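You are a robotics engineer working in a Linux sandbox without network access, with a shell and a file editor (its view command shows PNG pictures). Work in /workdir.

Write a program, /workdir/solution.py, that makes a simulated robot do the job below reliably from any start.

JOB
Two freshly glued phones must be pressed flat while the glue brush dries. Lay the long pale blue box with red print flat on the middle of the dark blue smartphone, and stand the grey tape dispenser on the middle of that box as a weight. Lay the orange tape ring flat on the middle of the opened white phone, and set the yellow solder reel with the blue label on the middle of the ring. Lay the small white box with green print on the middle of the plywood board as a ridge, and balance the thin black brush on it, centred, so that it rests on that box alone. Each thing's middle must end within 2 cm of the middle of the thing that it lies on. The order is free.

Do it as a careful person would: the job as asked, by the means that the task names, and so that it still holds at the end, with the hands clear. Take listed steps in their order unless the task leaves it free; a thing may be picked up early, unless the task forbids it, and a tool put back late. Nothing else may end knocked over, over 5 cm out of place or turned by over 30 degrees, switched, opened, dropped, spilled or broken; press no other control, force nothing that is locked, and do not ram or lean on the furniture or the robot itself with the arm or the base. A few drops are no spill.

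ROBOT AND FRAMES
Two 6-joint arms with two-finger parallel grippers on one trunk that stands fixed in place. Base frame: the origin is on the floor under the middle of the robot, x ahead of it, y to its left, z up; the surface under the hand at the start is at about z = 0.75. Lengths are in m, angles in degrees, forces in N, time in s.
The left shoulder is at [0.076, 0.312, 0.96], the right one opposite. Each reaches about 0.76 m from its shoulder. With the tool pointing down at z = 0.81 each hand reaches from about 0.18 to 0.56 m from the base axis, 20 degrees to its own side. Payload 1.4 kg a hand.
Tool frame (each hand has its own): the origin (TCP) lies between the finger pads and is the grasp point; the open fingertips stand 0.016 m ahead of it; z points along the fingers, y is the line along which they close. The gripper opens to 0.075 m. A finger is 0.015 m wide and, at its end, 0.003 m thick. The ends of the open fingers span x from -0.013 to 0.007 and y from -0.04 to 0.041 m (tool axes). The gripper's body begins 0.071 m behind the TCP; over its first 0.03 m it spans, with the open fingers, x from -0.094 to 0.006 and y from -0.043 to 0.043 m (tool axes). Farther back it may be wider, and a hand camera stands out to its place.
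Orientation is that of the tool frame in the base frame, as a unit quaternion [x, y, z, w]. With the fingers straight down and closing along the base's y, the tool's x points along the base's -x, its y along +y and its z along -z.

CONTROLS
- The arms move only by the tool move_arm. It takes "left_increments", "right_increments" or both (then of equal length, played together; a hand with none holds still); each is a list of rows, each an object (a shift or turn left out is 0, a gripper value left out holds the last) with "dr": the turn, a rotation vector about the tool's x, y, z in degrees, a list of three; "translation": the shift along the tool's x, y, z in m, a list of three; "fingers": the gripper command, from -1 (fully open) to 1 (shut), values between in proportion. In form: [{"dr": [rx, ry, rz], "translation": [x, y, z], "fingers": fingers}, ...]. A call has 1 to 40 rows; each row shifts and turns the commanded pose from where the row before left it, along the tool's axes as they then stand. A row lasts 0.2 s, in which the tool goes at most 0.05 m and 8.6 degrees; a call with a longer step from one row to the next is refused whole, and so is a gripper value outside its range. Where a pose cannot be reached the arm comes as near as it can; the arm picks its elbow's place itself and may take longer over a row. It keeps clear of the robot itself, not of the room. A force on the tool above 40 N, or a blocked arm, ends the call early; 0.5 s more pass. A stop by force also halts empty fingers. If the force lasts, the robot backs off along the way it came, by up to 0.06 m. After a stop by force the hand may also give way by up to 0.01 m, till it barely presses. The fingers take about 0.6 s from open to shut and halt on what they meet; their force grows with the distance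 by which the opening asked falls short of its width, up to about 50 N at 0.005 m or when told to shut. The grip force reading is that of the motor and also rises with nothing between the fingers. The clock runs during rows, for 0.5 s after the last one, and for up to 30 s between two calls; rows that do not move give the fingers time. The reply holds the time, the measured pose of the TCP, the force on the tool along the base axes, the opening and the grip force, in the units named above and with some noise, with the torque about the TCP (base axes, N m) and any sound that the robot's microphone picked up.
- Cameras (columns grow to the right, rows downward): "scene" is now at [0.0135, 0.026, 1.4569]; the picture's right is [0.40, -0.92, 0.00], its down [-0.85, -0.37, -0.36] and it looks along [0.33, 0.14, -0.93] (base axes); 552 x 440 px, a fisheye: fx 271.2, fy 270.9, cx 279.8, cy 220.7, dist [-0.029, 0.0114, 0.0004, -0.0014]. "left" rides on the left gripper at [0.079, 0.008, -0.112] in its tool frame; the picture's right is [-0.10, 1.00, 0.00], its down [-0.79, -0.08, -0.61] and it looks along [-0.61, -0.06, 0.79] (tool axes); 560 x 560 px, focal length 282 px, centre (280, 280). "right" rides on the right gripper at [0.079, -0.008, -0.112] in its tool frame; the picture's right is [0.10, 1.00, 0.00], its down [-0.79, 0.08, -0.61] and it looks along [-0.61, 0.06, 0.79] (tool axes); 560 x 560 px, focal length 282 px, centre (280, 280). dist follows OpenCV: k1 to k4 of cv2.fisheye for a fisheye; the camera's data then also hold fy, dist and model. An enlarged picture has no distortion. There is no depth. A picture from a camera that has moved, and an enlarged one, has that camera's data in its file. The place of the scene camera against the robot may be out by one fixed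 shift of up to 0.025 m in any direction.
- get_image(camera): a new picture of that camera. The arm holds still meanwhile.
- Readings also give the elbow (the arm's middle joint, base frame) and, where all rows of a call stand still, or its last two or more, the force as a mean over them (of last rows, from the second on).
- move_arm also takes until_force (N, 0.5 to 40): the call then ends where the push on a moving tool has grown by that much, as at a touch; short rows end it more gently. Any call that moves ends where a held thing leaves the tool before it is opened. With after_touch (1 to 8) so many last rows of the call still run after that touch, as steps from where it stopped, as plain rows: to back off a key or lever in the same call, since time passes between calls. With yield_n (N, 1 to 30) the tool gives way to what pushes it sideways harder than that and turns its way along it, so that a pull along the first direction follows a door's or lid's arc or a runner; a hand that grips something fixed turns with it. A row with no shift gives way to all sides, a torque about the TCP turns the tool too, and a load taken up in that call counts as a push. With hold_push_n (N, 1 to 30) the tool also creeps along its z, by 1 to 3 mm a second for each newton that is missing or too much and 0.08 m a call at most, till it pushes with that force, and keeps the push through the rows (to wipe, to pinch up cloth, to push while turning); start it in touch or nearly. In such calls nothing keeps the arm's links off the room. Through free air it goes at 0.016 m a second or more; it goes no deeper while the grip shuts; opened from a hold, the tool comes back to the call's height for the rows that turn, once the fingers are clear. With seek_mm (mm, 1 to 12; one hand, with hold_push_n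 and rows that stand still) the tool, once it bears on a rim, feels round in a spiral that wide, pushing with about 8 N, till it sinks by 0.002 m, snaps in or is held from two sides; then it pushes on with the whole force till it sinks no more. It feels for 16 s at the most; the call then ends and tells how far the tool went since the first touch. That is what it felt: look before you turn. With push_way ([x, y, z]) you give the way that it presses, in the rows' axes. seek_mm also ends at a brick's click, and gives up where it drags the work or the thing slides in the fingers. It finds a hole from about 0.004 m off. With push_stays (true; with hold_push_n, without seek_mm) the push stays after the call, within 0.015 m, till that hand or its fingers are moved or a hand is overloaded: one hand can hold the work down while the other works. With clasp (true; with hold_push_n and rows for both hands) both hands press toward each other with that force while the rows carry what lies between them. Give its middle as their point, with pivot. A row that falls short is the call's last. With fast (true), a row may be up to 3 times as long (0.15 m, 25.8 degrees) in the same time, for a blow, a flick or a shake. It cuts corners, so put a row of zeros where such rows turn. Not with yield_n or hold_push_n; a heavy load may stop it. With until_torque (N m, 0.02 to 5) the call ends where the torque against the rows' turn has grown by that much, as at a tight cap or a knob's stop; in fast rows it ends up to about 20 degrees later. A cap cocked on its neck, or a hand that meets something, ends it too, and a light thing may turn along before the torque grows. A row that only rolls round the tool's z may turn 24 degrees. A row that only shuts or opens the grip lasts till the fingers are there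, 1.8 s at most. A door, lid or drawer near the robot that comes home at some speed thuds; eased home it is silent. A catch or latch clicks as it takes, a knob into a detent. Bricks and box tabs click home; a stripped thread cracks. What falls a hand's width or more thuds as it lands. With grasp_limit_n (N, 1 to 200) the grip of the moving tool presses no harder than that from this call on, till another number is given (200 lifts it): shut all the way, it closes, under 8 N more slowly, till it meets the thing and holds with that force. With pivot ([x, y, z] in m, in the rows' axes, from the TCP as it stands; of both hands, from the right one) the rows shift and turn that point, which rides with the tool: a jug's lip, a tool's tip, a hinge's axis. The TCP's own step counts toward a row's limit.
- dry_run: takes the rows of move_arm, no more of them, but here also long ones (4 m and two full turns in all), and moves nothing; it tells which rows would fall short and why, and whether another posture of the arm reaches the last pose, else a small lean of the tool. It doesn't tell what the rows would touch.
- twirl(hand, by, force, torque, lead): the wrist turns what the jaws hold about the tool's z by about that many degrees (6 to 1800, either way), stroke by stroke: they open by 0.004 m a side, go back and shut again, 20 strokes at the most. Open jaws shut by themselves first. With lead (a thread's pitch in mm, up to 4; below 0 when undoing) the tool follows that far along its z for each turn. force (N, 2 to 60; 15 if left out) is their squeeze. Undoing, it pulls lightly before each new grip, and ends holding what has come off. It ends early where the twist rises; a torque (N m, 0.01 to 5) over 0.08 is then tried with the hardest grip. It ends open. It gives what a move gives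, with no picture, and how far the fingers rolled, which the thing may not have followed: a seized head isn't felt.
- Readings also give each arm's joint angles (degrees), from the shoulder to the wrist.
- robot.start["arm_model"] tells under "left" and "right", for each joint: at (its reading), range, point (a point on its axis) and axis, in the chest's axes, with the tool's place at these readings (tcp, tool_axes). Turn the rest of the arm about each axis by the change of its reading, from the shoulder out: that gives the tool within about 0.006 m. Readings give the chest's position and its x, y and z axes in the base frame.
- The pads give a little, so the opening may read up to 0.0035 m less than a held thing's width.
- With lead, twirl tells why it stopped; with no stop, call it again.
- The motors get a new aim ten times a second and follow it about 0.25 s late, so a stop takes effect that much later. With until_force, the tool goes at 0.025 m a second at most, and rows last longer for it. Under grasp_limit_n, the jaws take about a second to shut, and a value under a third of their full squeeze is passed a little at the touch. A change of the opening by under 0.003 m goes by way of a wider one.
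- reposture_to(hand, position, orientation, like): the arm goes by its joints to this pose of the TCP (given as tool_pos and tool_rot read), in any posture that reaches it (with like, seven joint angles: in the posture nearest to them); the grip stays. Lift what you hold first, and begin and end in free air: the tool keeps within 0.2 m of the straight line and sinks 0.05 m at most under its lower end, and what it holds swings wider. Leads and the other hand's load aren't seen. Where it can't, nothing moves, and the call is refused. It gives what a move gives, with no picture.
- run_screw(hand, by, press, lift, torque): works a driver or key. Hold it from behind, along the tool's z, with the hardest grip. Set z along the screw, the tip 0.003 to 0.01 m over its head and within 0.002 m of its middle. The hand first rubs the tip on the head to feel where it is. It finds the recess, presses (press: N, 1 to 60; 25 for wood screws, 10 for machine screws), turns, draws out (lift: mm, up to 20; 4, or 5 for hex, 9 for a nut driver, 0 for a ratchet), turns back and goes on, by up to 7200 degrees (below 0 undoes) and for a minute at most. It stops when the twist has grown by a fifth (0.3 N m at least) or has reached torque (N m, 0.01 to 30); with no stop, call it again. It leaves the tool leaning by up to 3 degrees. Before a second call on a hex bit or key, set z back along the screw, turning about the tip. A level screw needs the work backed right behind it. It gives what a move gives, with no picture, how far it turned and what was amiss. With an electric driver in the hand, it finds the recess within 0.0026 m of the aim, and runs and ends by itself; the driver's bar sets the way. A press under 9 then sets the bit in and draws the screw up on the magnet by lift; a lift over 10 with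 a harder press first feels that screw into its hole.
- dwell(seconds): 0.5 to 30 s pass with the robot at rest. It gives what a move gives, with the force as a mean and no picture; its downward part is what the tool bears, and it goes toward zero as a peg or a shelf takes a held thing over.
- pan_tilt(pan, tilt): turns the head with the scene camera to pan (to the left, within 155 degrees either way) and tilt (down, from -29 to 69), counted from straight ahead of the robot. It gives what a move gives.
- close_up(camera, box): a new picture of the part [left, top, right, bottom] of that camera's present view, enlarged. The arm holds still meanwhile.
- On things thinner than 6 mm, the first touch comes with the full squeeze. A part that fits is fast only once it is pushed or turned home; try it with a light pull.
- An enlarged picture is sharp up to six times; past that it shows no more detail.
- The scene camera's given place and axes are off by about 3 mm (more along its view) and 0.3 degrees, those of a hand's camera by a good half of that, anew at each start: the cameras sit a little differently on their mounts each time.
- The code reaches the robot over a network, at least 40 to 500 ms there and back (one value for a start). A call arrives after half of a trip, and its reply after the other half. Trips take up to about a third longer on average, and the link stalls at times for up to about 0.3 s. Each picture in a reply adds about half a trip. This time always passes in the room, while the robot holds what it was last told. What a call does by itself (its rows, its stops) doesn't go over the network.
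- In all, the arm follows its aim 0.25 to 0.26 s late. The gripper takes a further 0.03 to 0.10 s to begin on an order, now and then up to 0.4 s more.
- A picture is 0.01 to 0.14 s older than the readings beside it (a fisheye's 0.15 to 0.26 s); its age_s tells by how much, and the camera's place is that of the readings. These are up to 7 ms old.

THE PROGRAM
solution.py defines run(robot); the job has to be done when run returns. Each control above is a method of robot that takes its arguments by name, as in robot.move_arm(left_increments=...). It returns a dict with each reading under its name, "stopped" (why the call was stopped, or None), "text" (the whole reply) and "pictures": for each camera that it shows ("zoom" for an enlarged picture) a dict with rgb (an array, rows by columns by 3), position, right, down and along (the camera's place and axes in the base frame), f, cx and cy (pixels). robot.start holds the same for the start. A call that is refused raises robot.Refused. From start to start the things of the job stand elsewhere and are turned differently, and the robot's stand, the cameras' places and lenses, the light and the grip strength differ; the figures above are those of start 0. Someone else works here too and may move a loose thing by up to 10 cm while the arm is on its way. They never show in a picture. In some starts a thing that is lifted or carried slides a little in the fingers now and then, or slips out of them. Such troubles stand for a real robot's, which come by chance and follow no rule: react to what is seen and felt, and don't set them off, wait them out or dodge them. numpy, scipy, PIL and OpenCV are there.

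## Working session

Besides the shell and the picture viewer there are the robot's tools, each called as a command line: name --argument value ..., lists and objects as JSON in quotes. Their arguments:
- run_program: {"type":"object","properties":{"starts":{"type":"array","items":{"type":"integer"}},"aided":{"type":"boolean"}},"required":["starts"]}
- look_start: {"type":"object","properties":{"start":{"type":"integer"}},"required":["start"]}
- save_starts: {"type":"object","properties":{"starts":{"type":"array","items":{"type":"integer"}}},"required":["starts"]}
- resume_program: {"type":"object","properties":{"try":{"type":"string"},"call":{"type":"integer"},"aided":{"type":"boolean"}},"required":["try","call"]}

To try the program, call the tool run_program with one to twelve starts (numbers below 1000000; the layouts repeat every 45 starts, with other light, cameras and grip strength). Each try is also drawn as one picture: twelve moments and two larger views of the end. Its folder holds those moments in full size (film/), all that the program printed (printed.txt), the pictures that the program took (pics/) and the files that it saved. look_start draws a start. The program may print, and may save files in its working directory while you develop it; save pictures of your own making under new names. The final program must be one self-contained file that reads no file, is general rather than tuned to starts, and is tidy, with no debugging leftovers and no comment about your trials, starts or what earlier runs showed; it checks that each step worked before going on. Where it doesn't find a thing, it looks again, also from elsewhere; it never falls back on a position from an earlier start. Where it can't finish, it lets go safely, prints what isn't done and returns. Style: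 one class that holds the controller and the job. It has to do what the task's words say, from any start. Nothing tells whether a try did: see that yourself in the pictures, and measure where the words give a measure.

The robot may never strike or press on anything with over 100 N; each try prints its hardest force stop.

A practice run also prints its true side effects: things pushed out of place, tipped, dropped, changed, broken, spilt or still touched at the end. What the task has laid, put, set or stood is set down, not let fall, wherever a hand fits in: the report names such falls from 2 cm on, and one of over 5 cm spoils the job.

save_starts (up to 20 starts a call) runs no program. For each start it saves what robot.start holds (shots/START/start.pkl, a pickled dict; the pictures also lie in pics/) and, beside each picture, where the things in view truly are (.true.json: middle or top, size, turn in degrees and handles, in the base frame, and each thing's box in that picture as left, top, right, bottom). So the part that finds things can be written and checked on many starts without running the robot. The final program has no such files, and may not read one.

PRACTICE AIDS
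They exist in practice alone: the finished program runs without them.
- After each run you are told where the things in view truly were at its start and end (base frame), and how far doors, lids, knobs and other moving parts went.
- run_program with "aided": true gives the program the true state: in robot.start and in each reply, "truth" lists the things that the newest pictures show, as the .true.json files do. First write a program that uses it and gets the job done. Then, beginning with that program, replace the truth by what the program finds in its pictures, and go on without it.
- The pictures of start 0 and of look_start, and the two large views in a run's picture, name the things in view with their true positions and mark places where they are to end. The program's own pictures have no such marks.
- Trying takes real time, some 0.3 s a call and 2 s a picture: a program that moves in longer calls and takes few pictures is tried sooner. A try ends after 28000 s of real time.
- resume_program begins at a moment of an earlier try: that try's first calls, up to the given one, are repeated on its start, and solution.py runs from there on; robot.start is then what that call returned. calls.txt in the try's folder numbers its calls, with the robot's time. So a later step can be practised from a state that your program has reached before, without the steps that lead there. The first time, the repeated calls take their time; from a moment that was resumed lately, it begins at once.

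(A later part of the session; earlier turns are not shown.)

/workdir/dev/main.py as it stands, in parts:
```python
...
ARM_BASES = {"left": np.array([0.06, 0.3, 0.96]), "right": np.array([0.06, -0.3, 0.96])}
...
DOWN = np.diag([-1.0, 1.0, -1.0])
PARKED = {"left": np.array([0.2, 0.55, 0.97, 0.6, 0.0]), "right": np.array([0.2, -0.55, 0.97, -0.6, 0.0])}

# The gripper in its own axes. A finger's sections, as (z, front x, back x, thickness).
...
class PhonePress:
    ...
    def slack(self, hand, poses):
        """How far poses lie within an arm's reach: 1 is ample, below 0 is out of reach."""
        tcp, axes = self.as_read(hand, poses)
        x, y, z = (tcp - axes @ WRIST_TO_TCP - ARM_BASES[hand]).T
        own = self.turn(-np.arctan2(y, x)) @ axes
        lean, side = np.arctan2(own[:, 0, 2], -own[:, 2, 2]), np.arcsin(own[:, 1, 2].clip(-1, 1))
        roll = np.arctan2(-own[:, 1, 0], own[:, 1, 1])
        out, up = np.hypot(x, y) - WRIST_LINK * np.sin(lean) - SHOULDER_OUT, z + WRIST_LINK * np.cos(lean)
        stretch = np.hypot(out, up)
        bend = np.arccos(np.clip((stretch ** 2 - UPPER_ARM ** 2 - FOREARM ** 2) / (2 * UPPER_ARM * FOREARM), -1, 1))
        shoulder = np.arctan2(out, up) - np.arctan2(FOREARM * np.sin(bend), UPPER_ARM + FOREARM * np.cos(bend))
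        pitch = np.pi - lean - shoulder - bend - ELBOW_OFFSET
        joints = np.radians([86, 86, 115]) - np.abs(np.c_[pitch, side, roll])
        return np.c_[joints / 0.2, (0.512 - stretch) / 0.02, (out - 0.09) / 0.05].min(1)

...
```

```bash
        body = np.mgrid[-0.1:0.012:5j, -0.05:0.05:5j, -0.17:-0.065:3j].reshape(3, -1).T
        camera = np.mgrid[0.045:0.097:3j, -0.026:0.026:3j, -0.13:-0.096:2j].reshape(3, -1).T
        return np.concatenate([*self.fingers(opening), body, camera])

    def heights(self, grown, without):
        """A map of how high the things stand."""
        heights = np.full(MAP_SHAPE, TABLE, np.float32)
        for name in sorted(set(self.places) - {without}, key=self.top):
            self.fill(heights, ((MAP_CORNER - self.hull(name, grown)[:, :2]) / PIXEL)[:, ::-1], self.top(name))
        return heights

    def headroom(self, poses, points, heights):
        """The least height of tool points over the things, at each pose."""
        spots = poses[:, None, :3] + points @ self.axes(poses).transpose(0, 2, 1)
        cells = ((MAP_CORNER - spots[..., :2]) / PIXEL).astype(int).clip(0, np.subtract(MAP_SHAPE, 1))
        return (spots[..., 2] - heights[cells[..., 0], cells[..., 1]]).min(1)

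    def travel(self, hand, goal, within=0.004):
        """Take a hand to a pose, over or round the things between, as low as is safe."""
        start, goal = self.pose(hand), self.unwound(hand, goal)
        name = self.held["name"] if self.held else None
        points = self.gripper_points(self.width(hand))
        if name:
            a, b = self.size(name)[:2] / 2
            underside = self.put(np.mgrid[-a:a:7j, -b:b:3j, 0:0:1j].reshape(3, -1).T, self.places[name])
            points = np.r_[points, (underside - start[:3]) @ self.axes(start)]
        heights = self.heights(0.012, name)
        far = np.linalg.norm((goal - start)[:2])
        margin = np.interp(far, (0.02, 0.15), (0.006, 0.018 if name else 0.035))
        aside = self.way(np.arctan2(*(goal - start)[1::-1]) + np.pi / 2)
        routes = []
        for detour in (0, -0.05, 0.05, -0.1, 0.1) if name and far > 0.1 else (0,):
            via = (start + goal) / 2 + np.r_[aside * detour, 0, 0, 0]
            path = np.r_[np.linspace(start, via, 15), np.linspace(via, goal, 15)]
            lacking = margin - self.headroom(path, points, heights)
            level = (path[:, 2] + lacking).max() if lacking.max() > 0.003 else TABLE
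            path[:, 2] = np.maximum(path[:, 2], level)
            cost = level + 0.2 * abs(detour) + (self.slack(hand, path).min() < 0)
            routes.append((cost, path[[0, 15, -1] if detour else [0, -1]]))
        pace = 0.025 if name else 0.04
        for corner in min(routes, key=lambda route: route[0])[1]:
            if min(self.gap(corner, self.pose(hand)), self.gap(corner, goal)) > 0.003:
                self.go(hand, corner, 0.008, pace)
        self.go(hand, goal, within, pace)

    def park(self, hand):
        """Take an empty hand out of the head's view."""
        if self.gap(self.pose(hand), PARKED[hand]) > 0.05:
            self.travel(hand, PARKED[hand], 0.03)

    # ------------------------------------------------------------------ planning

    def opening_for(self, name):
        return min(WIDEST, self.size(name)[1] + 0.02)

    def hardship(self, hand, name, poses, lift):
        """The cost of poses in which a hand grips or releases a thing; infinite where that can't be done."""
        slack = np.minimum(self.slack(hand, poses), self.slack(hand, self.raised(poses, lift)))
        costs = np.full(len(poses), np.inf)
        if (slack > 0).any():
            poses = self.unwound(hand, poses[slack > 0])
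            room = self.headroom(poses, self.gripper_points(self.opening_for(name)), self.heights(0.002, name))
            roll = poses[:, 3] - np.arctan2(*(poses[:, 1::-1] - ARM_BASES[hand][1::-1]).T)
            costs[slack > 0] = (2 * (1 - slack[slack > 0].clip(0, 1)) ** 2 + 0.15 * roll ** 2
                                + np.where(room < -0.012, np.inf, -500 * np.minimum(room + 0.001, 0)))
        return costs

    def holds(self, name):
        """The ways to hold a thing: the hand's pose in the thing's own frame, and a cost."""
        grip = GRIPS[name]
        headings = np.arange(0, 360, 10 if THINGS[name].get("round") else 180)
        ways = np.meshgrid(grip["shifts"], grip["tips"], headings, np.arange(-30, grip["tilt"] + 1, 5))
        shift, tip, heading, tilt = (way.ravel() for way in ways)
        heading, tilt = np.radians(heading), np.radians(tilt)
        holds = np.c_[shift / 1000, 0 * shift, tip / 1000 + 0.004 * np.abs(np.sin(tilt)), heading, tilt]
        holds[:, :3] -= self.axes(holds) @ FINGERTIP
        return holds, 2 * (tilt - 0.3) ** 2 + np.abs(shift) / 30 + (tip - grip["tips"][0]) / 20

    def holding(self, places, holds):
        """The hand's poses at which things, so held, are at these places."""
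        cos, sin = np.cos(places[..., 3]), np.sin(places[..., 3])
        x, y, z, heading, tilt = np.moveaxis(holds, -1, 0)
        return np.stack(np.broadcast_arrays(places[..., 0] + cos * x - sin * y, places[..., 1] + sin * x + cos * y,
                                            places[..., 2] + z, places[..., 3] + heading, tilt), -1)

    def goals(self, name, target):
        """The places, and their costs, in which a thing may end on a support or on a spot."""
        turns = np.radians(np.arange(0, 360, 10))
        if not isinstance(target, str):
            return np.c_[np.tile(target[:3], (len(turns), 1)), turns], np.zeros(len(turns))
        under = self.places[target]
        places = np.c_[np.tile((*under[:2], self.top(target)), (len(turns), 1)), under[3] + turns]
        if name == "reel":
            places[:, :2] -= REEL_TAIL * self.way(places[:, 3])
        best, weight = GRIPS[name]["turn"]
        return places, weight * np.abs(np.sin(turns - np.radians(best)))

    def setting_costs(self, hand, name, holds, target):
        """The goals of a thing, and the cost of each (columns) for each hold (rows)."""
        goals, costs = self.goals(name, target)
        poses = self.holding(goals[None], holds[:, None])
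        return goals, self.hardship(hand, name, poses.reshape(-1, 5), 0.025).reshape(len(holds), -1) + costs

    def plan(self, name, place, target, hands=tuple(ARM_BASES), like=None):
        """The cheapest (cost, hand, hold) that takes a thing from a place to a target."""
        options = []
        for hand in hands:
            holds, costs = self.holds(name)
            poses = self.holding(place, holds)
            costs = costs + self.hardship(hand, name, poses, 0.05)
            if like is not None:
                costs = costs + 2 * np.abs(self.wrap(poses - like)[:, 3:]).sum(1)
            able = np.isfinite(costs)
            if able.any():
                goals, more = self.setting_costs(hand, name, holds[able], target)
                costs[able] += (more + 0.1 * np.abs(self.wrap(goals[:, 3] - place[3]))).min(1)
            options.append((costs.min(), hand, holds[costs.argmin()]))
        return min(options, key=lambda option: option[0])

    def spare_spots(self, name):
        """Free spots on which a thing may wait: on the board, or where it first lay."""
        spots = [self.homes[name]]
        if "board" in self.places:
            middles = np.array([(x, 0, self.size("board")[2]) for x in (0, -0.09, 0.09)])
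            spots += [np.r_[middle, 0] for middle in self.put(middles, self.places["board"])]
        heights = self.heights(self.size(name)[0] / 2 + 0.004, name)
        return [spot for spot in spots if np.linalg.norm((spot - self.places[name])[:2]) > 0.05
                and heights[tuple(((MAP_CORNER - spot[:2]) / PIXEL).astype(int))] < spot[2] + 0.002]

    # ------------------------------------------------------------------ handling things

    def follow_held(self):
        """Keep the place of a held thing in step with the hand."""
        if self.held:
            pose, hold = self.pose(self.held["hand"]), self.held["hold"]
            yaw = pose[3] - hold[3]
            self.places[self.held["name"]] = np.r_[pose[:3] - self.turn(yaw) @ hold[:3], yaw]

    def lookout(self, hand, pose):
        """A pose within reach from which a hand's camera overlooks the given one."""
        pose = self.raised(pose, 0.09)
        inward = (ARM_BASES[hand] - pose[:3])[:2]
        poses = pose + np.outer(np.arange(0, 0.1, 0.01), np.r_[inward / np.linalg.norm(inward), 0, 0, 0])
        return poses[np.argmax(self.slack(hand, poses).clip(max=0.5))]

    def touch_down(self, hand):
        """Lower a hand until it bears lightly on something."""
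        down = self.as_read(hand, self.pose(hand))[1].T @ (0, 0, -1)
        self.command(hand, [{}] * 5, hold_push_n=2, push_way=down.tolist())

    def pick(self, name, target, hand, hold):
        """Take a thing up, aiming anew at each look on the way down."""
        self.set_fingers(hand, self.opening_for(name))
        pose = self.holding(self.places[name], hold)
        self.travel(hand, self.lookout(hand, pose), 0.01)
        for _ in range(5):
            if not self.track(self.look(hand), name):
                raise RuntimeError(f"the {name} is not where it was")
            cost, _, hold = self.plan(name, self.places[name], target, [hand], pose)
            if cost == np.inf:
                raise RuntimeError(f"the {hand} hand cannot take the {name} from where it is")
            pose = self.holding(self.places[name], hold)
            above = self.raised(pose, self.size(name)[2] + 0.018 - min(GRIPS[name]["tips"]) / 1000)
            if self.gap(self.pose(hand), above) < 0.007:
                break
            self.travel(hand, above, 0.002)
        else:
            raise RuntimeError(f"the {hand} hand does not come to rest over the {name}")
        self.go(hand, self.raised(pose, 0.002), 0.002, 0.012)
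        if GRIPS[name]["tips"][0] < 2:
            self.touch_down(hand)
        self.set_fingers(hand, 0, grasp_limit_n=GRIPS[name]["squeeze"])
        if abs(self.width(hand) - self.size(name)[1]) > 0.006:
            raise RuntimeError(f"the fingers did not close on the {name}")
        pose, place = self.pose(hand), self.places[name]
        ahead = (place - pose[:4])[:2] @ self.way(pose[3])
        heading = pose[3] - place[3] if THINGS[name].get("round") else hold[3]
        self.held = dict(name=name, hand=hand,
                         hold=np.r_[-ahead * self.way(heading), pose[2] - place[2], heading, pose[4]])
        self.go(hand, self.raised(pose, 0.02), 0.005, 0.012)

    def set_down(self, target):
        """Carry the held thing over its target, aiming anew at each look, and set it down."""
        name, hand, hold = self.held["name"], self.held["hand"], self.held["hold"]
        for looks in range(6):
            goals, costs = self.setting_costs(hand, name, hold[None], target)
            costs = costs[0] + (2 if looks else 0.1) * np.abs(self.wrap(goals[:, 3] - self.places[name][3]))
            if costs.min() == np.inf:
                raise RuntimeError(f"the {hand} hand cannot bring the {name} to its place")
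            pose = self.holding(goals[costs.argmin()], hold)
            if looks and self.gap(self.pose(hand), self.raised(pose, 0.02)) < 0.007:
                break
            self.travel(hand, self.raised(pose, 0.02), 0.003)
            view = self.look(hand)
            if isinstance(target, str) and not self.track(view, target):
                raise RuntimeError(f"the {target} is not where it was")
        else:
            raise RuntimeError(f"the {name} does not come to rest over its place")
        self.go(hand, self.raised(pose, 0.005), 0.002, 0.01)
        self.release(pose[2] - hold[2])

    def release(self, level):
        """Lower the held thing until it stands, let go of it and lift the hand clear."""
        name, hand = self.held["name"], self.held["hand"]
        self.touch_down(hand)
        self.places[name][2] = level
        self.held = None
        self.back_off(hand, name)

    def back_off(self, hand, name):
        self.set_fingers(hand, self.opening_for(name))
        self.go(hand, self.raised(self.pose(hand), self.size(name)[2] + 0.02), 0.01, 0.02)

    def transfer(self, name, target):
        """Bring a thing to its target, or to a spot from which the other hand can do that."""
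        place = self.places[name]
        cost, hand, hold = self.plan(name, place, target)
        if cost > 5:
            for spot in self.spare_spots(name):
                first = self.plan(name, place, spot)
                if first[0] + 2 + self.plan(name, spot, JOB[name])[0] < cost:
                    target, (cost, hand, hold) = spot, first
                    break
        if cost == np.inf:
            raise RuntimeError(f"no hand can bring the {name} to its place")
        self.pick(name, target, hand, hold)
        self.set_down(target)

    def recover(self, name):
        """After a trouble: set down what is still held, open the fingers and lift the hands clear."""
        self.held = None
        for hand in ARM_BASES:
            if self.gap(self.pose(hand), PARKED[hand]) > 0.05:
                self.back_off(hand, name)

    # ------------------------------------------------------------------ the job

    def miss(self, name):
        """How far a thing's middle is from the middle of its support; infinite unless it lies on it."""
        if name not in self.places or JOB[name] not in self.places or name not in self.load(JOB[name]):
            return np.inf
        middle = self.places[name][:2] + (REEL_TAIL * self.way(self.places[name][3]) if name == "reel" else 0)
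        return np.linalg.norm(middle - self.places[JOB[name]][:2])

    def is_done(self, name):
        return self.miss(name) < (0.008 if self.tries[name] < 3 and name in self.places and not self.load(name) else 0.015)

    def next_thing(self):
        for name, support in JOB.items():
            ready = name in self.places and support in self.places and (support not in JOB or self.is_done(support))
            if ready and not self.is_done(name) and self.tries[name] < 4:
                return name
        return None

    def run(self):
        for hand in ARM_BASES:
            self.park(hand)
        self.survey(self.set_up_head())
        while name := self.next_thing():
            self.tries[name] += 1
            try:
                self.transfer(name, JOB[name])
            except RuntimeError as trouble:
                print(f"Trouble with the {name}: {trouble}.")
                self.recover(name)
            for hand in ARM_BASES:
                self.park(hand)
            self.survey(self.head_tiles())
        undone = [f"the {name} is not on the middle of the {JOB[name]}" for name in JOB if not self.is_done(name)]
        print("Not done: " + "; ".join(undone) + "." if undone else "The job is done.")


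def run(robot):
    PhonePress(robot).run()
EOF
cat > dev/dbg.py <<'EOF'


# ---- development wrapper (not part of the final program)
import pickle, time, traceback
np.set_printoptions(precision=1, suppress=True, linewidth=200)
TN={'blue cable box':'blue box','blue smartphone':'smartphone','tape dispenser':'dispenser','heat tape roll':'ring','solder reel':'reel','opened white phone':'white phone','small white cable box':'white box','plywood work board':'board','black board brush':'brush'}
def fp(p): return '[%s]'%' '.join('%.0f'%v for v in np.r_[np.array(p[:3])*1000,np.degrees(p[3:])])
class Spy:
    def __init__(s,r): s.r=r; s.start=r.start; s.Refused=r.Refused; s.n=0; s.truth={}; s.last=None
    def __getattr__(s,k):
        def f(**kw):
            s.n+=1; o=getattr(s.r,k)(**kw); s.last=o
            for t in o.get('truth',[]):
                if t['name'] in TN: s.truth[TN[t['name']]]=t
            return o
        return f
class Dbg(PhonePress):
    def __init__(s,robot):
        super().__init__(Spy(robot)); s.log=open('dbg.txt','w'); s.k=0; s.t0=time.time()
    def say(s,*a): print('%3d %5.1f'%(s.robot.n,s.state['time']),*a,file=s.log,flush=True)
    def snap(s,tag,**kw):
        pickle.dump(dict(places={k:v.copy() for k,v in s.places.items()},errors=dict(s.errors),held=s.held,drop=s.camera_drop,truth=dict(s.robot.truth),
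            state={k:v for k,v in s.state.items() if k not in('pictures','truth')},**kw),open('%03d_%s.pkl'%(s.robot.n,tag),'wb'))
    def survey(s,tiles):
        s.snap('survey'); super().survey(tiles)
        s.say('SURVEY drop %.0f real %.0f'%(s.camera_drop*1000,time.time()-s.t0),'; '.join('%s %s'%(n,fp(p)) for n,p in s.places.items()))
        s.say('   miss',{n:round(float(s.miss(n))*1000,1) for n in JOB if s.miss(n)<1},'missing',[n for n in THINGS if n not in s.places])
    def fit(s,view,name,guess,*a):
        o=super().fit(view,name,guess,*a); s.fits.append(o); return o
    fits=[]
    def track(s,view,name):
        s.fits=[]; old=s.places[name].copy(); ok=super().track(view,name); f=s.fits[0]
        if view is not s.table_view or f[0]<CERTAIN or not ok:
            best=max(s.fits[1:],key=lambda f:f[0]*(f[1]>.35)) if len(s.fits)>1 else None
            s.say('   track',name,ok,'score %.2f seen %.2f fit'%f[:2],fp(f[2]-old),'moved',fp(s.places[name]-old),'' if best is None else 'search %.2f %.2f %s'%(best[0],best[1],fp(best[2]-old)))
        return ok
    def landmarks(s,*a):
        o=super().landmarks(*a); s.marks.append(len(o[0])); return o
    def register(s,picture,hand):
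        s.snap('look',hand=hand); s.marks=[]; e=super().register(picture,hand)
        s.say('  look',hand,s.marks,None if e is None else (np.degrees(e[:3]),e[3:]*1000))
        return e
    def go(s,hand,goal,*a):
        n=s.robot.n
        try: super().go(hand,goal,*a)
        finally:
            d=s.pose(hand)-goal; d[3:]=s.wrap(d[3:])
            s.say('    go',hand,fp(goal),'off',fp(d),'calls',s.robot.n-n,'slack %.1f'%s.slack(hand,goal[None])[0],'F',np.array(s.state[hand+'_ft_force']))
    def command(s,hand,rows,**kw):
        try: super().command(hand,rows,**kw)
        finally:
            t=s.state['text']
            extra=[l for l in t.splitlines() if not l.startswith(('time','left_','right_','chest','head pan','truth'))]
            if extra: s.say('      text:',' | '.join(extra)[:300])
    def touch_down(s,hand):
        p=s.pose(hand); super().touch_down(hand); s.say('    touch',fp(s.pose(hand)-p),'F',np.array(s.state[hand+'_ft_force']))
    def set_fingers(s,hand,o,**kw):
        p=s.pose(hand); super().set_fingers(hand,o,**kw); s.say('    fingers %.0f -> %.1f'%(o*1000,s.width(hand)*1000),s.state[hand+'_finger_force'],fp(s.pose(hand)-p))
    def plan(s,name,place,target,*a):
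        o=super().plan(name,place,target,*a); s.say('  plan',name,target if isinstance(target,str) else fp(target),'%.2f'%o[0],o[1],fp(s.holding(place,o[2]))); return o
    def transfer(s,name,target):
        s.say('TRANSFER',name)
        try: super().transfer(name,target)
        except Exception as e:
            s.say('TROUBLE',repr(e)); raise
def run(robot):
    Dbg(robot).run()
EOF
cat > dev/build.sh <<'EOF'
#!/bin/bash
cd /workdir
if [ "$1" = final ]; then cp dev/main.py solution.py; else
python3 - "$@" <<'PY'
import sys
s=open('dev/main.py').read(); s=s[:s.rindex('def run(robot):')]+open('dev/dbg.py').read()
for f in sys.argv[1:]: s+='\n'+open(f).read()
open('solution.py','w').write(s)
PY
fi
python3 -m py_compile solution.py && echo built
EOF
chmod +x dev/build.sh; dev/build.sh
cat > dev/t5.py <<'EOF'
# offline: head set-up, survey, hand looks and plans on recorded data
from data import *
from main import *
import main
INV={v:k for k,v in NAMES.items()}
def fp(p): return '[%s]'%' '.join('%.0f'%v for v in np.r_[np.array(p[:3])*1000,np.degrees(p[3:])])
class Fake:
    def __init__(s,log):
        s.log=log; s.start=[r for t,r in log if 'left_tool_pos' in r][0]; tl=[r for t,r in log if t=='tile']; s.tiles=[tl[i] for i in (1,4,0,3,2,5)]; s.i=-1
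    def pan_tilt(s,**k): return s.start
    def get_image(s,camera): return [r for t,r in s.log if t=='scene'][0] if camera=='scene' else s.pic
    def close_up(s,**k): s.i+=1; return s.tiles[s.i%6]
for nm,recs,T,log in surveys()[int(sys.argv[1]):int(sys.argv[2])]:
    t0=time.time(); F=Fake(log); P=PhonePress(F); P.survey(P.set_up_head())
    print(nm,'drop %.0f'%(P.camera_drop*1000),' '.join('%s'%((P.places[n][:2]-T[INV[n]]['centre'][:2])*1000).round().astype(int) if n in P.places else 'NONE' for n in THINGS),round(time.time()-t0))
    for t,r in log:
        if 'left_tool_pos' in r: P.state=r
        if t=='hand':
            h=list(r['pictures'])[0]; F.pic=r; t0=time.time()
            try: v=P.look(h)
            except RuntimeError as e: print('  ',e); continue
            out=[]
            for n,pl in P.places.items():
                sc,seen,p=P.fit(v,n,pl)
                if seen>0.3 and np.linalg.norm(pl[:2]-P.pose(h)[:2])<0.15: out.append('%s %.2f %.1f %s'%(n,sc,seen,fp(p-pl)))
            print('  ',h,fp(P.pose(h)),np.degrees(P.errors[h][:3]).round(1),(P.errors[h][3:]*1000).round(),'; '.join(out),round(time.time()-t0,1))
EOF
python3 dev/t5.py 0 2
```

```text
built
007_start0 drop 11 [  2 -11] [-12 -12] [  3 -11] [  3 -11] [ 2 -9] [  4 -11] [  0 -12] [  4 -11] [  3 -11] 14
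   left [400 397 927 -0 12] [ 2.5 -2.1  0.1] [ 1. -7.  2.] dispenser 1.58 1.0 [2 0 0 -0] 1.2
   left [416 397 872 0 13] [ 2.4 -2.2  0.1] [ 1. -7.  3.] dispenser 1.55 1.0 [2 0 0 -0] 1.1
   left [390 457 904 -60 27] [ 3.1 -1.1 -0.6] [-0. -6.  1.] dispenser 1.50 1.0 [1 -3 0 0] 1.2
   left [486 244 906 -91 14] [ 1.9 -3.1 -0.2] [  3. -11.   3.] blue box 1.44 1.0 [-2 -1 0 -1] 1.2
   left [513 122 866 -20 27] [ 1.  -3.   0.6] [  3. -14.   5.] blue box 1.72 0.5 [-1 -1 0 0]; smartphone 1.75 0.8 [2 -2 0 -0] 0.9
   left [679 97 846 -15 44] [ 0.5 -3.9  0.8] [  3. -18.  13.] ring 1.73 1.0 [-0 0 0 0] 1.1
   right [416 -374 880 2 10] [1.2 0.7 1.7] [  2. -10.  -1.] brush 1.23 1.0 [-2 -1 0 2] 1.3
   right [434 -374 807 2 10] [1.3 0.8 1.8] [  2. -10.  -2.] brush 1.21 1.0 [-2 0 0 2] 1.1
   right [501 -167 878 91 10] [0.4 1.  1.4] [  3. -14.  -2.] reel 1.80 0.5 [-0 0 0 0]; white box 1.79 1.0 [-1 0 0 -1]; white phone 1.71 0.9 [-0 3 0 1] 1.1
   right [380 -28 863 45 8] [-0.6  1.2  1.8] [  3. -16.  -4.] board 1.71 0.8 [2 1 0 -0] 0.9
   right [526 -131 859 23 30] [-0.8  1.2  2.1] [  2. -12.  -4.] reel 1.89 1.0 [0 0 0 0]; white box 1.77 0.9 [0 0 0 -1]; white phone 1.80 0.8 [0 0 0 1] 0.9
   right [580 -250 848 9 29] [-0.2  1.2  2.1] [  3. -11.  -5.] reel 1.83 1.0 [0 0 0 0]; white phone 1.74 0.8 [0 3 0 1] 1.0
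007_start13 drop 11 [ -8 -11] [-20 -16] [ -6 -12] [ -6 -16] [ -4 -13] [ -5 -14] [ -9 -14] [ -5 -13] [ -6 -17] 14
   left [383 280 933 -3 12] [ 1.9 -2.4 -2.6] [ -6. -10.   5.] dispenser 1.46 1.0 [4 -1 0 0] 1.3
   left [401 279 875 -3 13] [ 2.  -2.4 -2.7] [ -6. -11.   4.] dispenser 1.45 1.0 [-1 -1 0 0] 1.2
   left [370 346 904 -63 28] [ 2.9 -2.8 -2.7] [-5. -7.  3.] dispenser 1.48 1.0 [3 -4 0 0] 1.2
   left [274 149 905 -93 15] [ 0.2 -3.8 -2.6] [ -3. -17.   5.] blue box 1.46 1.0 [-2 -1 0 0] 1.1
   left [455 74 870 -30 27] [ 1.3 -3.2 -2.3] [ -6. -19.   6.] smartphone 1.77 1.0 [0 -2 0 0] 1.1
   left [551 -6 841 -31 42] [ 1.6 -3.3 -1.2] [ -6. -18.   6.] ring 1.78 1.0 [0 0 0 0] 0.9
   right [455 -400 879 -2 10] [ 3.5 -0.  -2.1] [ -5. -17.  -1.] white box 1.76 1.0 [-1 0 0 1]; brush 1.50 1.0 [6 -1 0 1] 1.1
   right [471 -406 809 -2 10] [ 3.4 -0.1 -2.1] [ -5. -17.  -1.] white box 1.71 0.8 [0 0 0 0]; brush 1.52 1.0 [6 -1 0 0] 0.9
   right [435 -315 867 87 12] [ 2.4  0.9 -2.7] [ -9. -18.  -2.] reel 1.90 1.0 [0 1 0 0]; white box 1.81 1.0 [-2 0 0 1] 1.2
   right [290 -101 875 41 10] [ 1.5  2.2 -2. ] [-10. -18.  -3.] board 1.67 0.9 [1 0 0 0] 1.0
   right [460 -184 856 17 29] [ 2.7  1.6 -0.7] [ -8. -16.  -2.] white box 1.75 0.5 [-1 2 0 1]; white phone 1.78 1.0 [0 -2 0 1] 0.9
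   right [530 -301 851 1 30] [ 3.2  0.6 -0.7] [ -6. -16.  -1.] reel 1.87 1.0 [0 0 0 0]; white phone 1.86 0.7 [-0 3 0 1]; brush 1.40 0.4 [-2 0 0 0] 1.1
```

run_program --starts '[4,3]' --aided true

```text
start 4: the program crashed; ended at 10 s after 5 calls; force stops 0; side effects: none; picture: runs/009_start4/film.png
truly, at the start (base frame, m): blue cable box middle [0.42, 0.248, 0.762], turned 90.0 degrees; blue smartphone middle [0.51, 0.168, 0.754], turned -180.0 degrees; tape dispenser middle [0.374, 0.38, 0.786], turned -180.0 degrees; heat tape roll middle [0.615, 0.14, 0.756], turned -126.0 degrees; opened white phone middle [0.53, -0.05, 0.753], turned 90.0 degrees; solder reel middle [0.58, -0.181, 0.763], turned 90.0 degrees; small white cable box middle [0.453, -0.186, 0.765], turned 90.0 degrees; plywood work board middle [0.311, 0.053, 0.754], turned -12.0 degrees; black board brush middle [0.376, -0.298, 0.758], turned -180.0 degrees; phone battery middle [0.53, -0.078, 0.754], turned 92.0 degrees; red screwdriver middle [0.35, 0.561, 0.756], turned 90.0 degrees; dark phone mid-frame middle [0.64, 0.295, 0.753], turned 82.0 degrees; red glue box middle [0.625, 0.51, 0.81], turned 95.0 degrees; steel tweezers middle [0.267, -0.39, 0.754], turned 90.0 degrees; tweezers leg middle [0.273, -0.4, 0.754], turned to -0.0 degrees (shut 0.0, open 5.0); small green sensor board middle [0.72, 0.21, 0.75], turned 90.0 degrees
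truly, at the end (base frame, m): blue cable box middle [0.42, 0.248, 0.762], turned 90.0 degrees; blue smartphone middle [0.51, 0.168, 0.754], turned -180.0 degrees; tape dispenser middle [0.374, 0.38, 0.786], turned -180.0 degrees; heat tape roll middle [0.615, 0.14, 0.756], turned -126.0 degrees; opened white phone middle [0.53, -0.05, 0.753], turned 90.0 degrees; solder reel middle [0.58, -0.181, 0.763], turned 90.0 degrees; small white cable box middle [0.453, -0.186, 0.765], turned 90.0 degrees; plywood work board middle [0.311, 0.053, 0.754], turned -12.0 degrees; black board brush middle [0.376, -0.298, 0.758], turned -180.0 degrees; steel tweezers middle [0.267, -0.39, 0.754], turned 90.0 degrees; tweezers leg middle [0.273, -0.4, 0.754], turned to -0.0 degrees (shut 0.0, open 5.0); red screwdriver middle [0.35, 0.561, 0.756], turned 90.0 degrees; pale phone mid-frame middle [0.37, -0.4, 0.753], turned 90.0 degrees; white adaptor box middle [0.515, -0.5, 0.78], turned 86.0 degrees
truly, parts that move: tweezers leg turns from 0 (shut) to 5 (open) degrees: -0 at the start, -0 to -0 on the way, -0 at the end
Traceback (most recent call last):
  File "solution.py", line 996, in run
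    Dbg(robot).run()
    ~~~~~~~~~~~~~~^^
  File "solution.py", line 914, in run
    self.park(hand)
    ~~~~~~~~~^^^^^^
  File "solution.py", line 706, in park
    self.travel(hand, PARKED[hand], 0.03)
    ~~~~~~~~~~~^^^^^^^^^^^^^^^^^^^^^^^^^^
  File "solution.py", line 701, in travel
    self.go(hand, goal, within, pace)
    ~~~~~~~^^^^^^^^^^^^^^^^^^^^^^^^^^
  File "solution.py", line 974, in go
    try: super().go(hand,goal,*a)
         ~~~~~~~~~~^^^^^^^^^^^^^^
  File "solution.py", line 630, in go
    self.step_to(hand, poses, pace)
    ~~~~~~~~~~~~^^^^^^^^^^^^^^^^^^^
  File "solution.py", line 623, in step_to
    self.command(hand, rows[first:first + 40])
    ~~~~~~~~~~~~^^^^^^^^^^^^^^^^^^^^^^^^^^^^^^
  File "solution.py", line 979, in command
    try: super().command(hand,rows,**kw)
         ~~~~~~~~~~~~~~~^^^^^^^^^^^^^^^^
  File "solution.py", line 608, in command
    raise RuntimeError(f"the {hand} arm stopped: {self.state['stopped']}")
RuntimeError: the right arm stopped: stopped in row 6 (right hand): the arm was blocked (forearm on something outside); the commanded pose is now the measured one

start 3: the program crashed; ended at 7 s after 4 calls; force stops 0; side effects: none; picture: runs/009_start3/film.png
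truly, at the start (base frame, m): blue cable box middle [0.414, 0.269, 0.762], turned 90.0 degrees; blue smartphone middle [0.56, 0.168, 0.754], turned -180.0 degrees; tape dispenser middle [0.453, 0.371, 0.786], turned -180.0 degrees; heat tape roll middle [0.649, 0.035, 0.756], turned -77.0 degrees; opened white phone middle [0.58, -0.05, 0.753], turned 90.0 degrees; solder reel middle [0.63, -0.181, 0.763], turned 90.0 degrees; small white cable box middle [0.367, -0.154, 0.765], turned 90.0 degrees; plywood work board middle [0.371, -0.011, 0.754], turned -5.0 degrees; black board brush middle [0.4, -0.265, 0.758], turned -180.0 degrees; phone battery middle [0.58, -0.078, 0.754], turned 92.0 degrees; steel tweezers middle [0.317, -0.39, 0.754], turned 90.0 degrees; tweezers leg middle [0.323, -0.4, 0.754], turned to -0.0 degrees (shut 0.0, open 5.0); pale phone mid-frame middle [0.42, -0.4, 0.753], turned 90.0 degrees
truly, at the end (base frame, m): blue cable box middle [0.414, 0.269, 0.762], turned 90.0 degrees; blue smartphone middle [0.56, 0.168, 0.754], turned -180.0 degrees; tape dispenser middle [0.453, 0.371, 0.786], turned -180.0 degrees; heat tape roll middle [0.649, 0.035, 0.756], turned -77.0 degrees; opened white phone middle [0.58, -0.05, 0.753], turned 90.0 degrees; solder reel middle [0.63, -0.181, 0.763], turned 90.0 degrees; small white cable box middle [0.367, -0.154, 0.765], turned 90.0 degrees; plywood work board middle [0.371, -0.011, 0.754], turned -5.0 degrees; black board brush middle [0.4, -0.265, 0.758], turned -180.0 degrees; steel tweezers middle [0.317, -0.39, 0.754], turned 90.0 degrees; tweezers leg middle [0.323, -0.4, 0.754], turned to -0.0 degrees (shut 0.0, open 5.0); red screwdriver middle [0.4, 0.561, 0.756], turned 90.0 degrees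; pale phone mid-frame middle [0.42, -0.4, 0.753], turned 90.0 degrees; white adaptor box middle [0.565, -0.5, 0.78], turned 86.0 degrees
truly, parts that move: tweezers leg turns from 0 (shut) to 5 (open) degrees: -0 at the start, -0 to -0 on the way, -0 at the end
Traceback (most recent call last):
  File "solution.py", line 996, in run
    Dbg(robot).run()
    ~~~~~~~~~~~~~~^^
  File "solution.py", line 914, in run
    self.park(hand)
    ~~~~~~~~~^^^^^^
  File "solution.py", line 706, in park
    self.travel(hand, PARKED[hand], 0.03)
    ~~~~~~~~~~~^^^^^^^^^^^^^^^^^^^^^^^^^^
  File "solution.py", line 701, in travel
    self.go(hand, goal, within, pace)
    ~~~~~~~^^^^^^^^^^^^^^^^^^^^^^^^^^
  File "solution.py", line 974, in go
    try: super().go(hand,goal,*a)
         ~~~~~~~~~~^^^^^^^^^^^^^^
  File "solution.py", line 630, in go
    self.step_to(hand, poses, pace)
    ~~~~~~~~~~~~^^^^^^^^^^^^^^^^^^^
  File "solution.py", line 623, in step_to
    self.command(hand, rows[first:first + 40])
    ~~~~~~~~~~~~^^^^^^^^^^^^^^^^^^^^^^^^^^^^^^
  File "solution.py", line 979, in command
    try: super().command(hand,rows,**kw)
         ~~~~~~~~~~~~~~~^^^^^^^^^^^^^^^^
  File "solution.py", line 608, in command
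    raise RuntimeError(f"the {hand} arm stopped: {self.state['stopped']}")
RuntimeError: the right arm stopped: stopped in row 7 (right hand): the arm was blocked (forearm on something outside); the commanded pose is now the measured one
```

```bash
cd /workdir && cat runs/009_start4/dbg.txt runs/009_start3/dbg.txt; cat runs/009_start4/calls.txt | cut -c1-200; ls runs/009_start4 runs/009_start4/film
```

```text
  1   1.9       text: left joints allow a turn about the tool's z of: [120.0, -130.0]
  2   4.0       text: left joints allow a turn about the tool's z of: [90.0, -150.0]
  2   4.0     go left [200 550 970 34 0] off [-2 -0 0 0 0] calls 2 slack 1.0 F [-3.2 -3.9 -2. ]
  3   6.1       text: right joints allow a turn about the tool's z of: [90.0, -160.0]
  4   8.1       text: right joints allow a turn about the tool's z of: [130.0, -120.0]
  5  10.2       text: right joints allow a turn about the tool's z of: [150.0, -100.0] | the right forearm leant on something, up to 33 N | stops so far: 1 | stopped in row 6 (right hand): the arm was blocked (forearm on something outside); the commanded pose is now the measured one
  5  10.2     go right [200 -550 970 -34 0] off [3 69 12 6 -3] calls 3 slack 1.0 F [ 3.9 -0.5  2.9]
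  1   1.8       text: left joints allow a turn about the tool's z of: [130.0, -120.0]
  2   3.5       text: left joints allow a turn about the tool's z of: [90.0, -150.0]
  2   3.5     go left [200 550 970 34 0] off [-3 -5 0 0 -0] calls 2 slack 1.0 F [-1.1 -4.4 -3.1]
  3   5.3       text: right joints allow a turn about the tool's z of: [110.0, -140.0]
  4   7.3       text: right joints allow a turn about the tool's z of: [150.0, -100.0] | the right forearm leant on something, up to 27 N | stops so far: 1 | stopped in row 7 (right hand): the arm was blocked (forearm on something outside); the commanded pose is now the measured one
  4   7.3     go right [200 -550 970 -34 0] off [-4 73 7 6 -4] calls 2 slack 1.0 F [1.1 1.2 1. ]
1 1.9 s move_arm
2 4.0 s move_arm
3 6.1 s move_arm
4 8.1 s move_arm
5 10.2 s move_arm
runs/009_start4:
calls.txt
dbg.txt
film
film.png
pics
printed.txt
solution.py

runs/009_start4/film:
00_0s.png
01_0s.png
02_0s.png
03_6s.png
04_6s.png
05_6s.png
06_6s.png
07_6s.png
08_6s.png
09_10s.png
10_10s.png
11_10s.png
```

View /workdir/runs/009_start4/film.png

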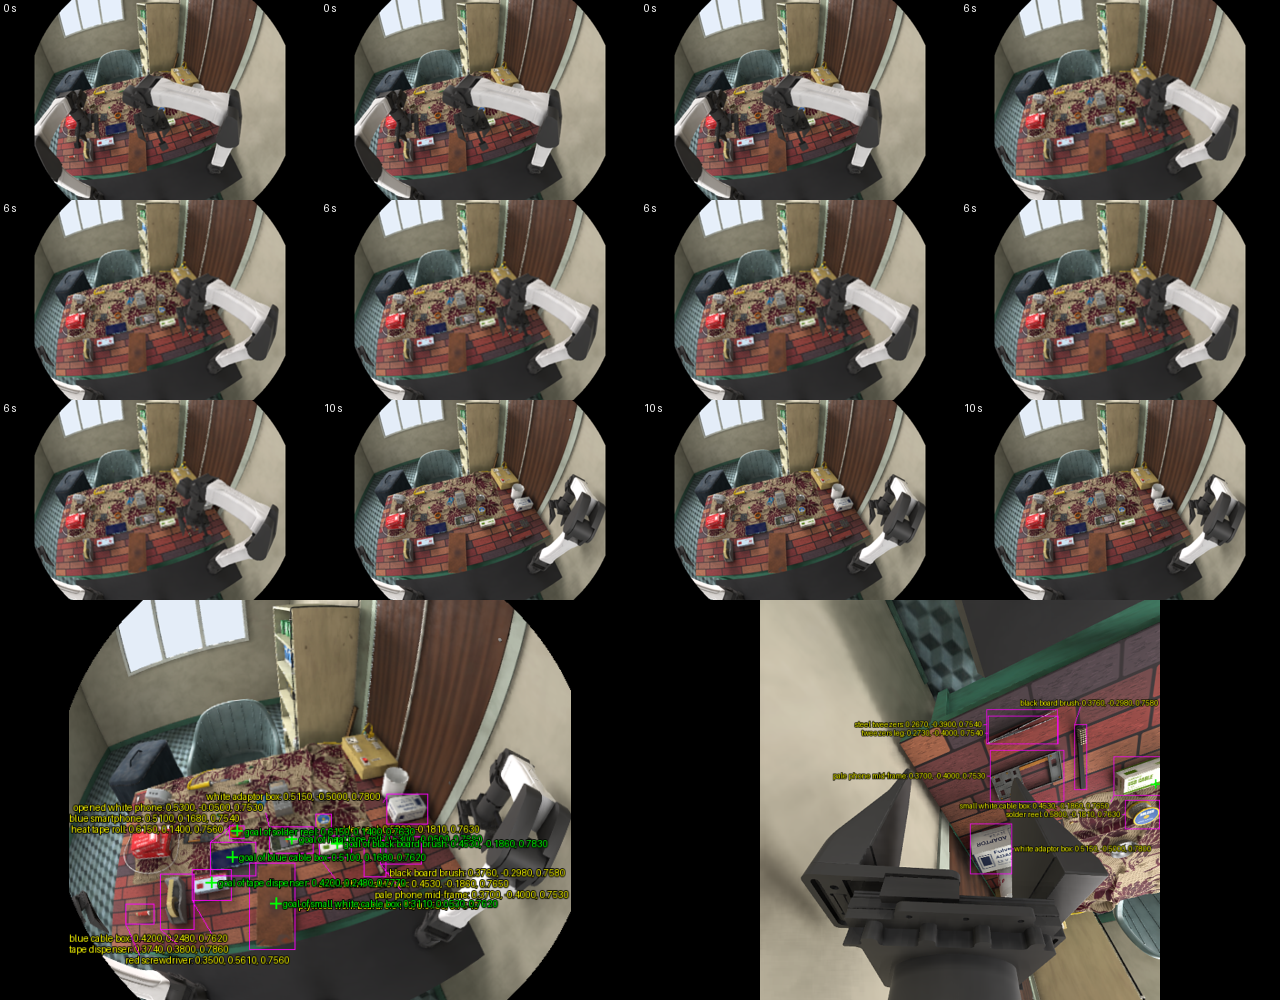

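```bash
cd /workdir && python3 - <<'EOF'
s=open('dev/main.py').read()
s=s.replace('''PARKED = {"left": np.array([0.2, 0.55, 0.97, 0.6, 0.0]), "right": np.array([0.2, -0.55, 0.97, -0.6, 0.0])}
''','''PARKED = {"left": np.array([0.22, 0.48, 1.0, 0.5, 0.0]), "right": np.array([0.24, -0.36, 1.0, -0.2, 0.0])}
RIGHTMOST = -0.49  # for a wrist; a wall stands at the table's right end
''')
s=s.replace('''        return np.c_[joints / 0.2, (0.512 - stretch) / 0.02, (out - 0.09) / 0.05].min(1)''','''        to_wall = ARM_BASES[hand][1] + y - RIGHTMOST
        return np.c_[joints / 0.2, (0.512 - stretch) / 0.02, (out - 0.09) / 0.05, to_wall / 0.05].min(1)''')
open('dev/main.py','w').write(s)
s=open('dev/dbg.py').read()
s=s.replace("('time','left_','right_','chest','head pan','truth')","('time','left_','right_','chest','head pan','truth','left joints allow','right joints allow','stops so far')")
open('dev/dbg.py','w').write(s)
EOF
dev/build.sh
```

```text
built
```

run_program --starts '[4]'

```text
start 4: the program ran to its end; ended at 330 s after 223 calls; force stops 0; side effects: none; picture: runs/010_start4/film.png
truly, at the start (base frame, m): blue cable box middle [0.42, 0.248, 0.762], turned 90.0 degrees; blue smartphone middle [0.51, 0.168, 0.754], turned -180.0 degrees; tape dispenser middle [0.374, 0.38, 0.786], turned -180.0 degrees; heat tape roll middle [0.615, 0.14, 0.756], turned -126.0 degrees; opened white phone middle [0.53, -0.05, 0.753], turned 90.0 degrees; solder reel middle [0.58, -0.181, 0.763], turned 90.0 degrees; small white cable box middle [0.453, -0.186, 0.765], turned 90.0 degrees; plywood work board middle [0.311, 0.053, 0.754], turned -12.0 degrees; black board brush middle [0.376, -0.298, 0.758], turned -180.0 degrees; phone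 battery middle [0.53, -0.078, 0.754], turned 92.0 degrees; red screwdriver middle [0.35, 0.561, 0.756], turned 90.0 degrees; dark phone mid-frame middle [0.64, 0.295, 0.753], turned 82.0 degrees; red glue box middle [0.625, 0.51, 0.81], turned 95.0 degrees; steel tweezers middle [0.267, -0.39, 0.754], turned 90.0 degrees; tweezers leg middle [0.273, -0.4, 0.754], turned to -0.0 degrees (shut 0.0, open 5.0); small green sensor board middle [0.72, 0.21, 0.75], turned 90.0 degrees
truly, at the end (base frame, m): blue cable box middle [0.499, 0.168, 0.771], turned 87.0 degrees; blue smartphone middle [0.51, 0.168, 0.754], turned -180.0 degrees; tape dispenser middle [0.498, 0.168, 0.819], turned 87.0 degrees; heat tape roll middle [0.531, -0.052, 0.762], turned -134.0 degrees; opened white phone middle [0.53, -0.05, 0.753], turned 90.0 degrees; solder reel middle [0.542, -0.052, 0.781], turned 86.0 degrees; small white cable box middle [0.308, 0.056, 0.774], turned 78.0 degrees; plywood work board middle [0.311, 0.053, 0.754], turned -12.0 degrees; black board brush middle [0.306, 0.057, 0.797], turned 168.0 degrees; steel tweezers middle [0.267, -0.39, 0.754], turned 90.0 degrees; tweezers leg middle [0.273, -0.4, 0.754], turned to -0.0 degrees (shut 0.0, open 5.0); red screwdriver middle [0.35, 0.561, 0.756], turned 90.0 degrees; pale phone mid-frame middle [0.37, -0.4, 0.753], turned 90.0 degrees; white adaptor box middle [0.515, -0.5, 0.78], turned 86.0 degrees; red glue box middle [0.625, 0.51, 0.81], turned 95.0 degrees
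truly, parts that move: tweezers leg turns from 0 (shut) to 5 (open) degrees: -0 at the start, -0 to -0 on the way, -0 at the end; phone power key slides from 0 (shut) to 1 (open) mm: -0 at the start, -0 to -0 on the way, -0 at the end; far board screw turns from 0 (shut) to 360 (open) degrees: 0 at the start, 0 to 0 on the way, 0 at the end; near board screw turns from 0 (shut) to 360 (open) degrees: 0 at the start, 0 to 0 on the way, 0 at the end; phone louder key slides from 0 (shut) to 1 (open) mm: -0 at the start, -0 to -0 on the way, -0 at the end; phone quieter key slides from 0 (shut) to 1 (open) mm: -0 at the start, -0 to -0 on the way, -0 at the end
The job is done.
```

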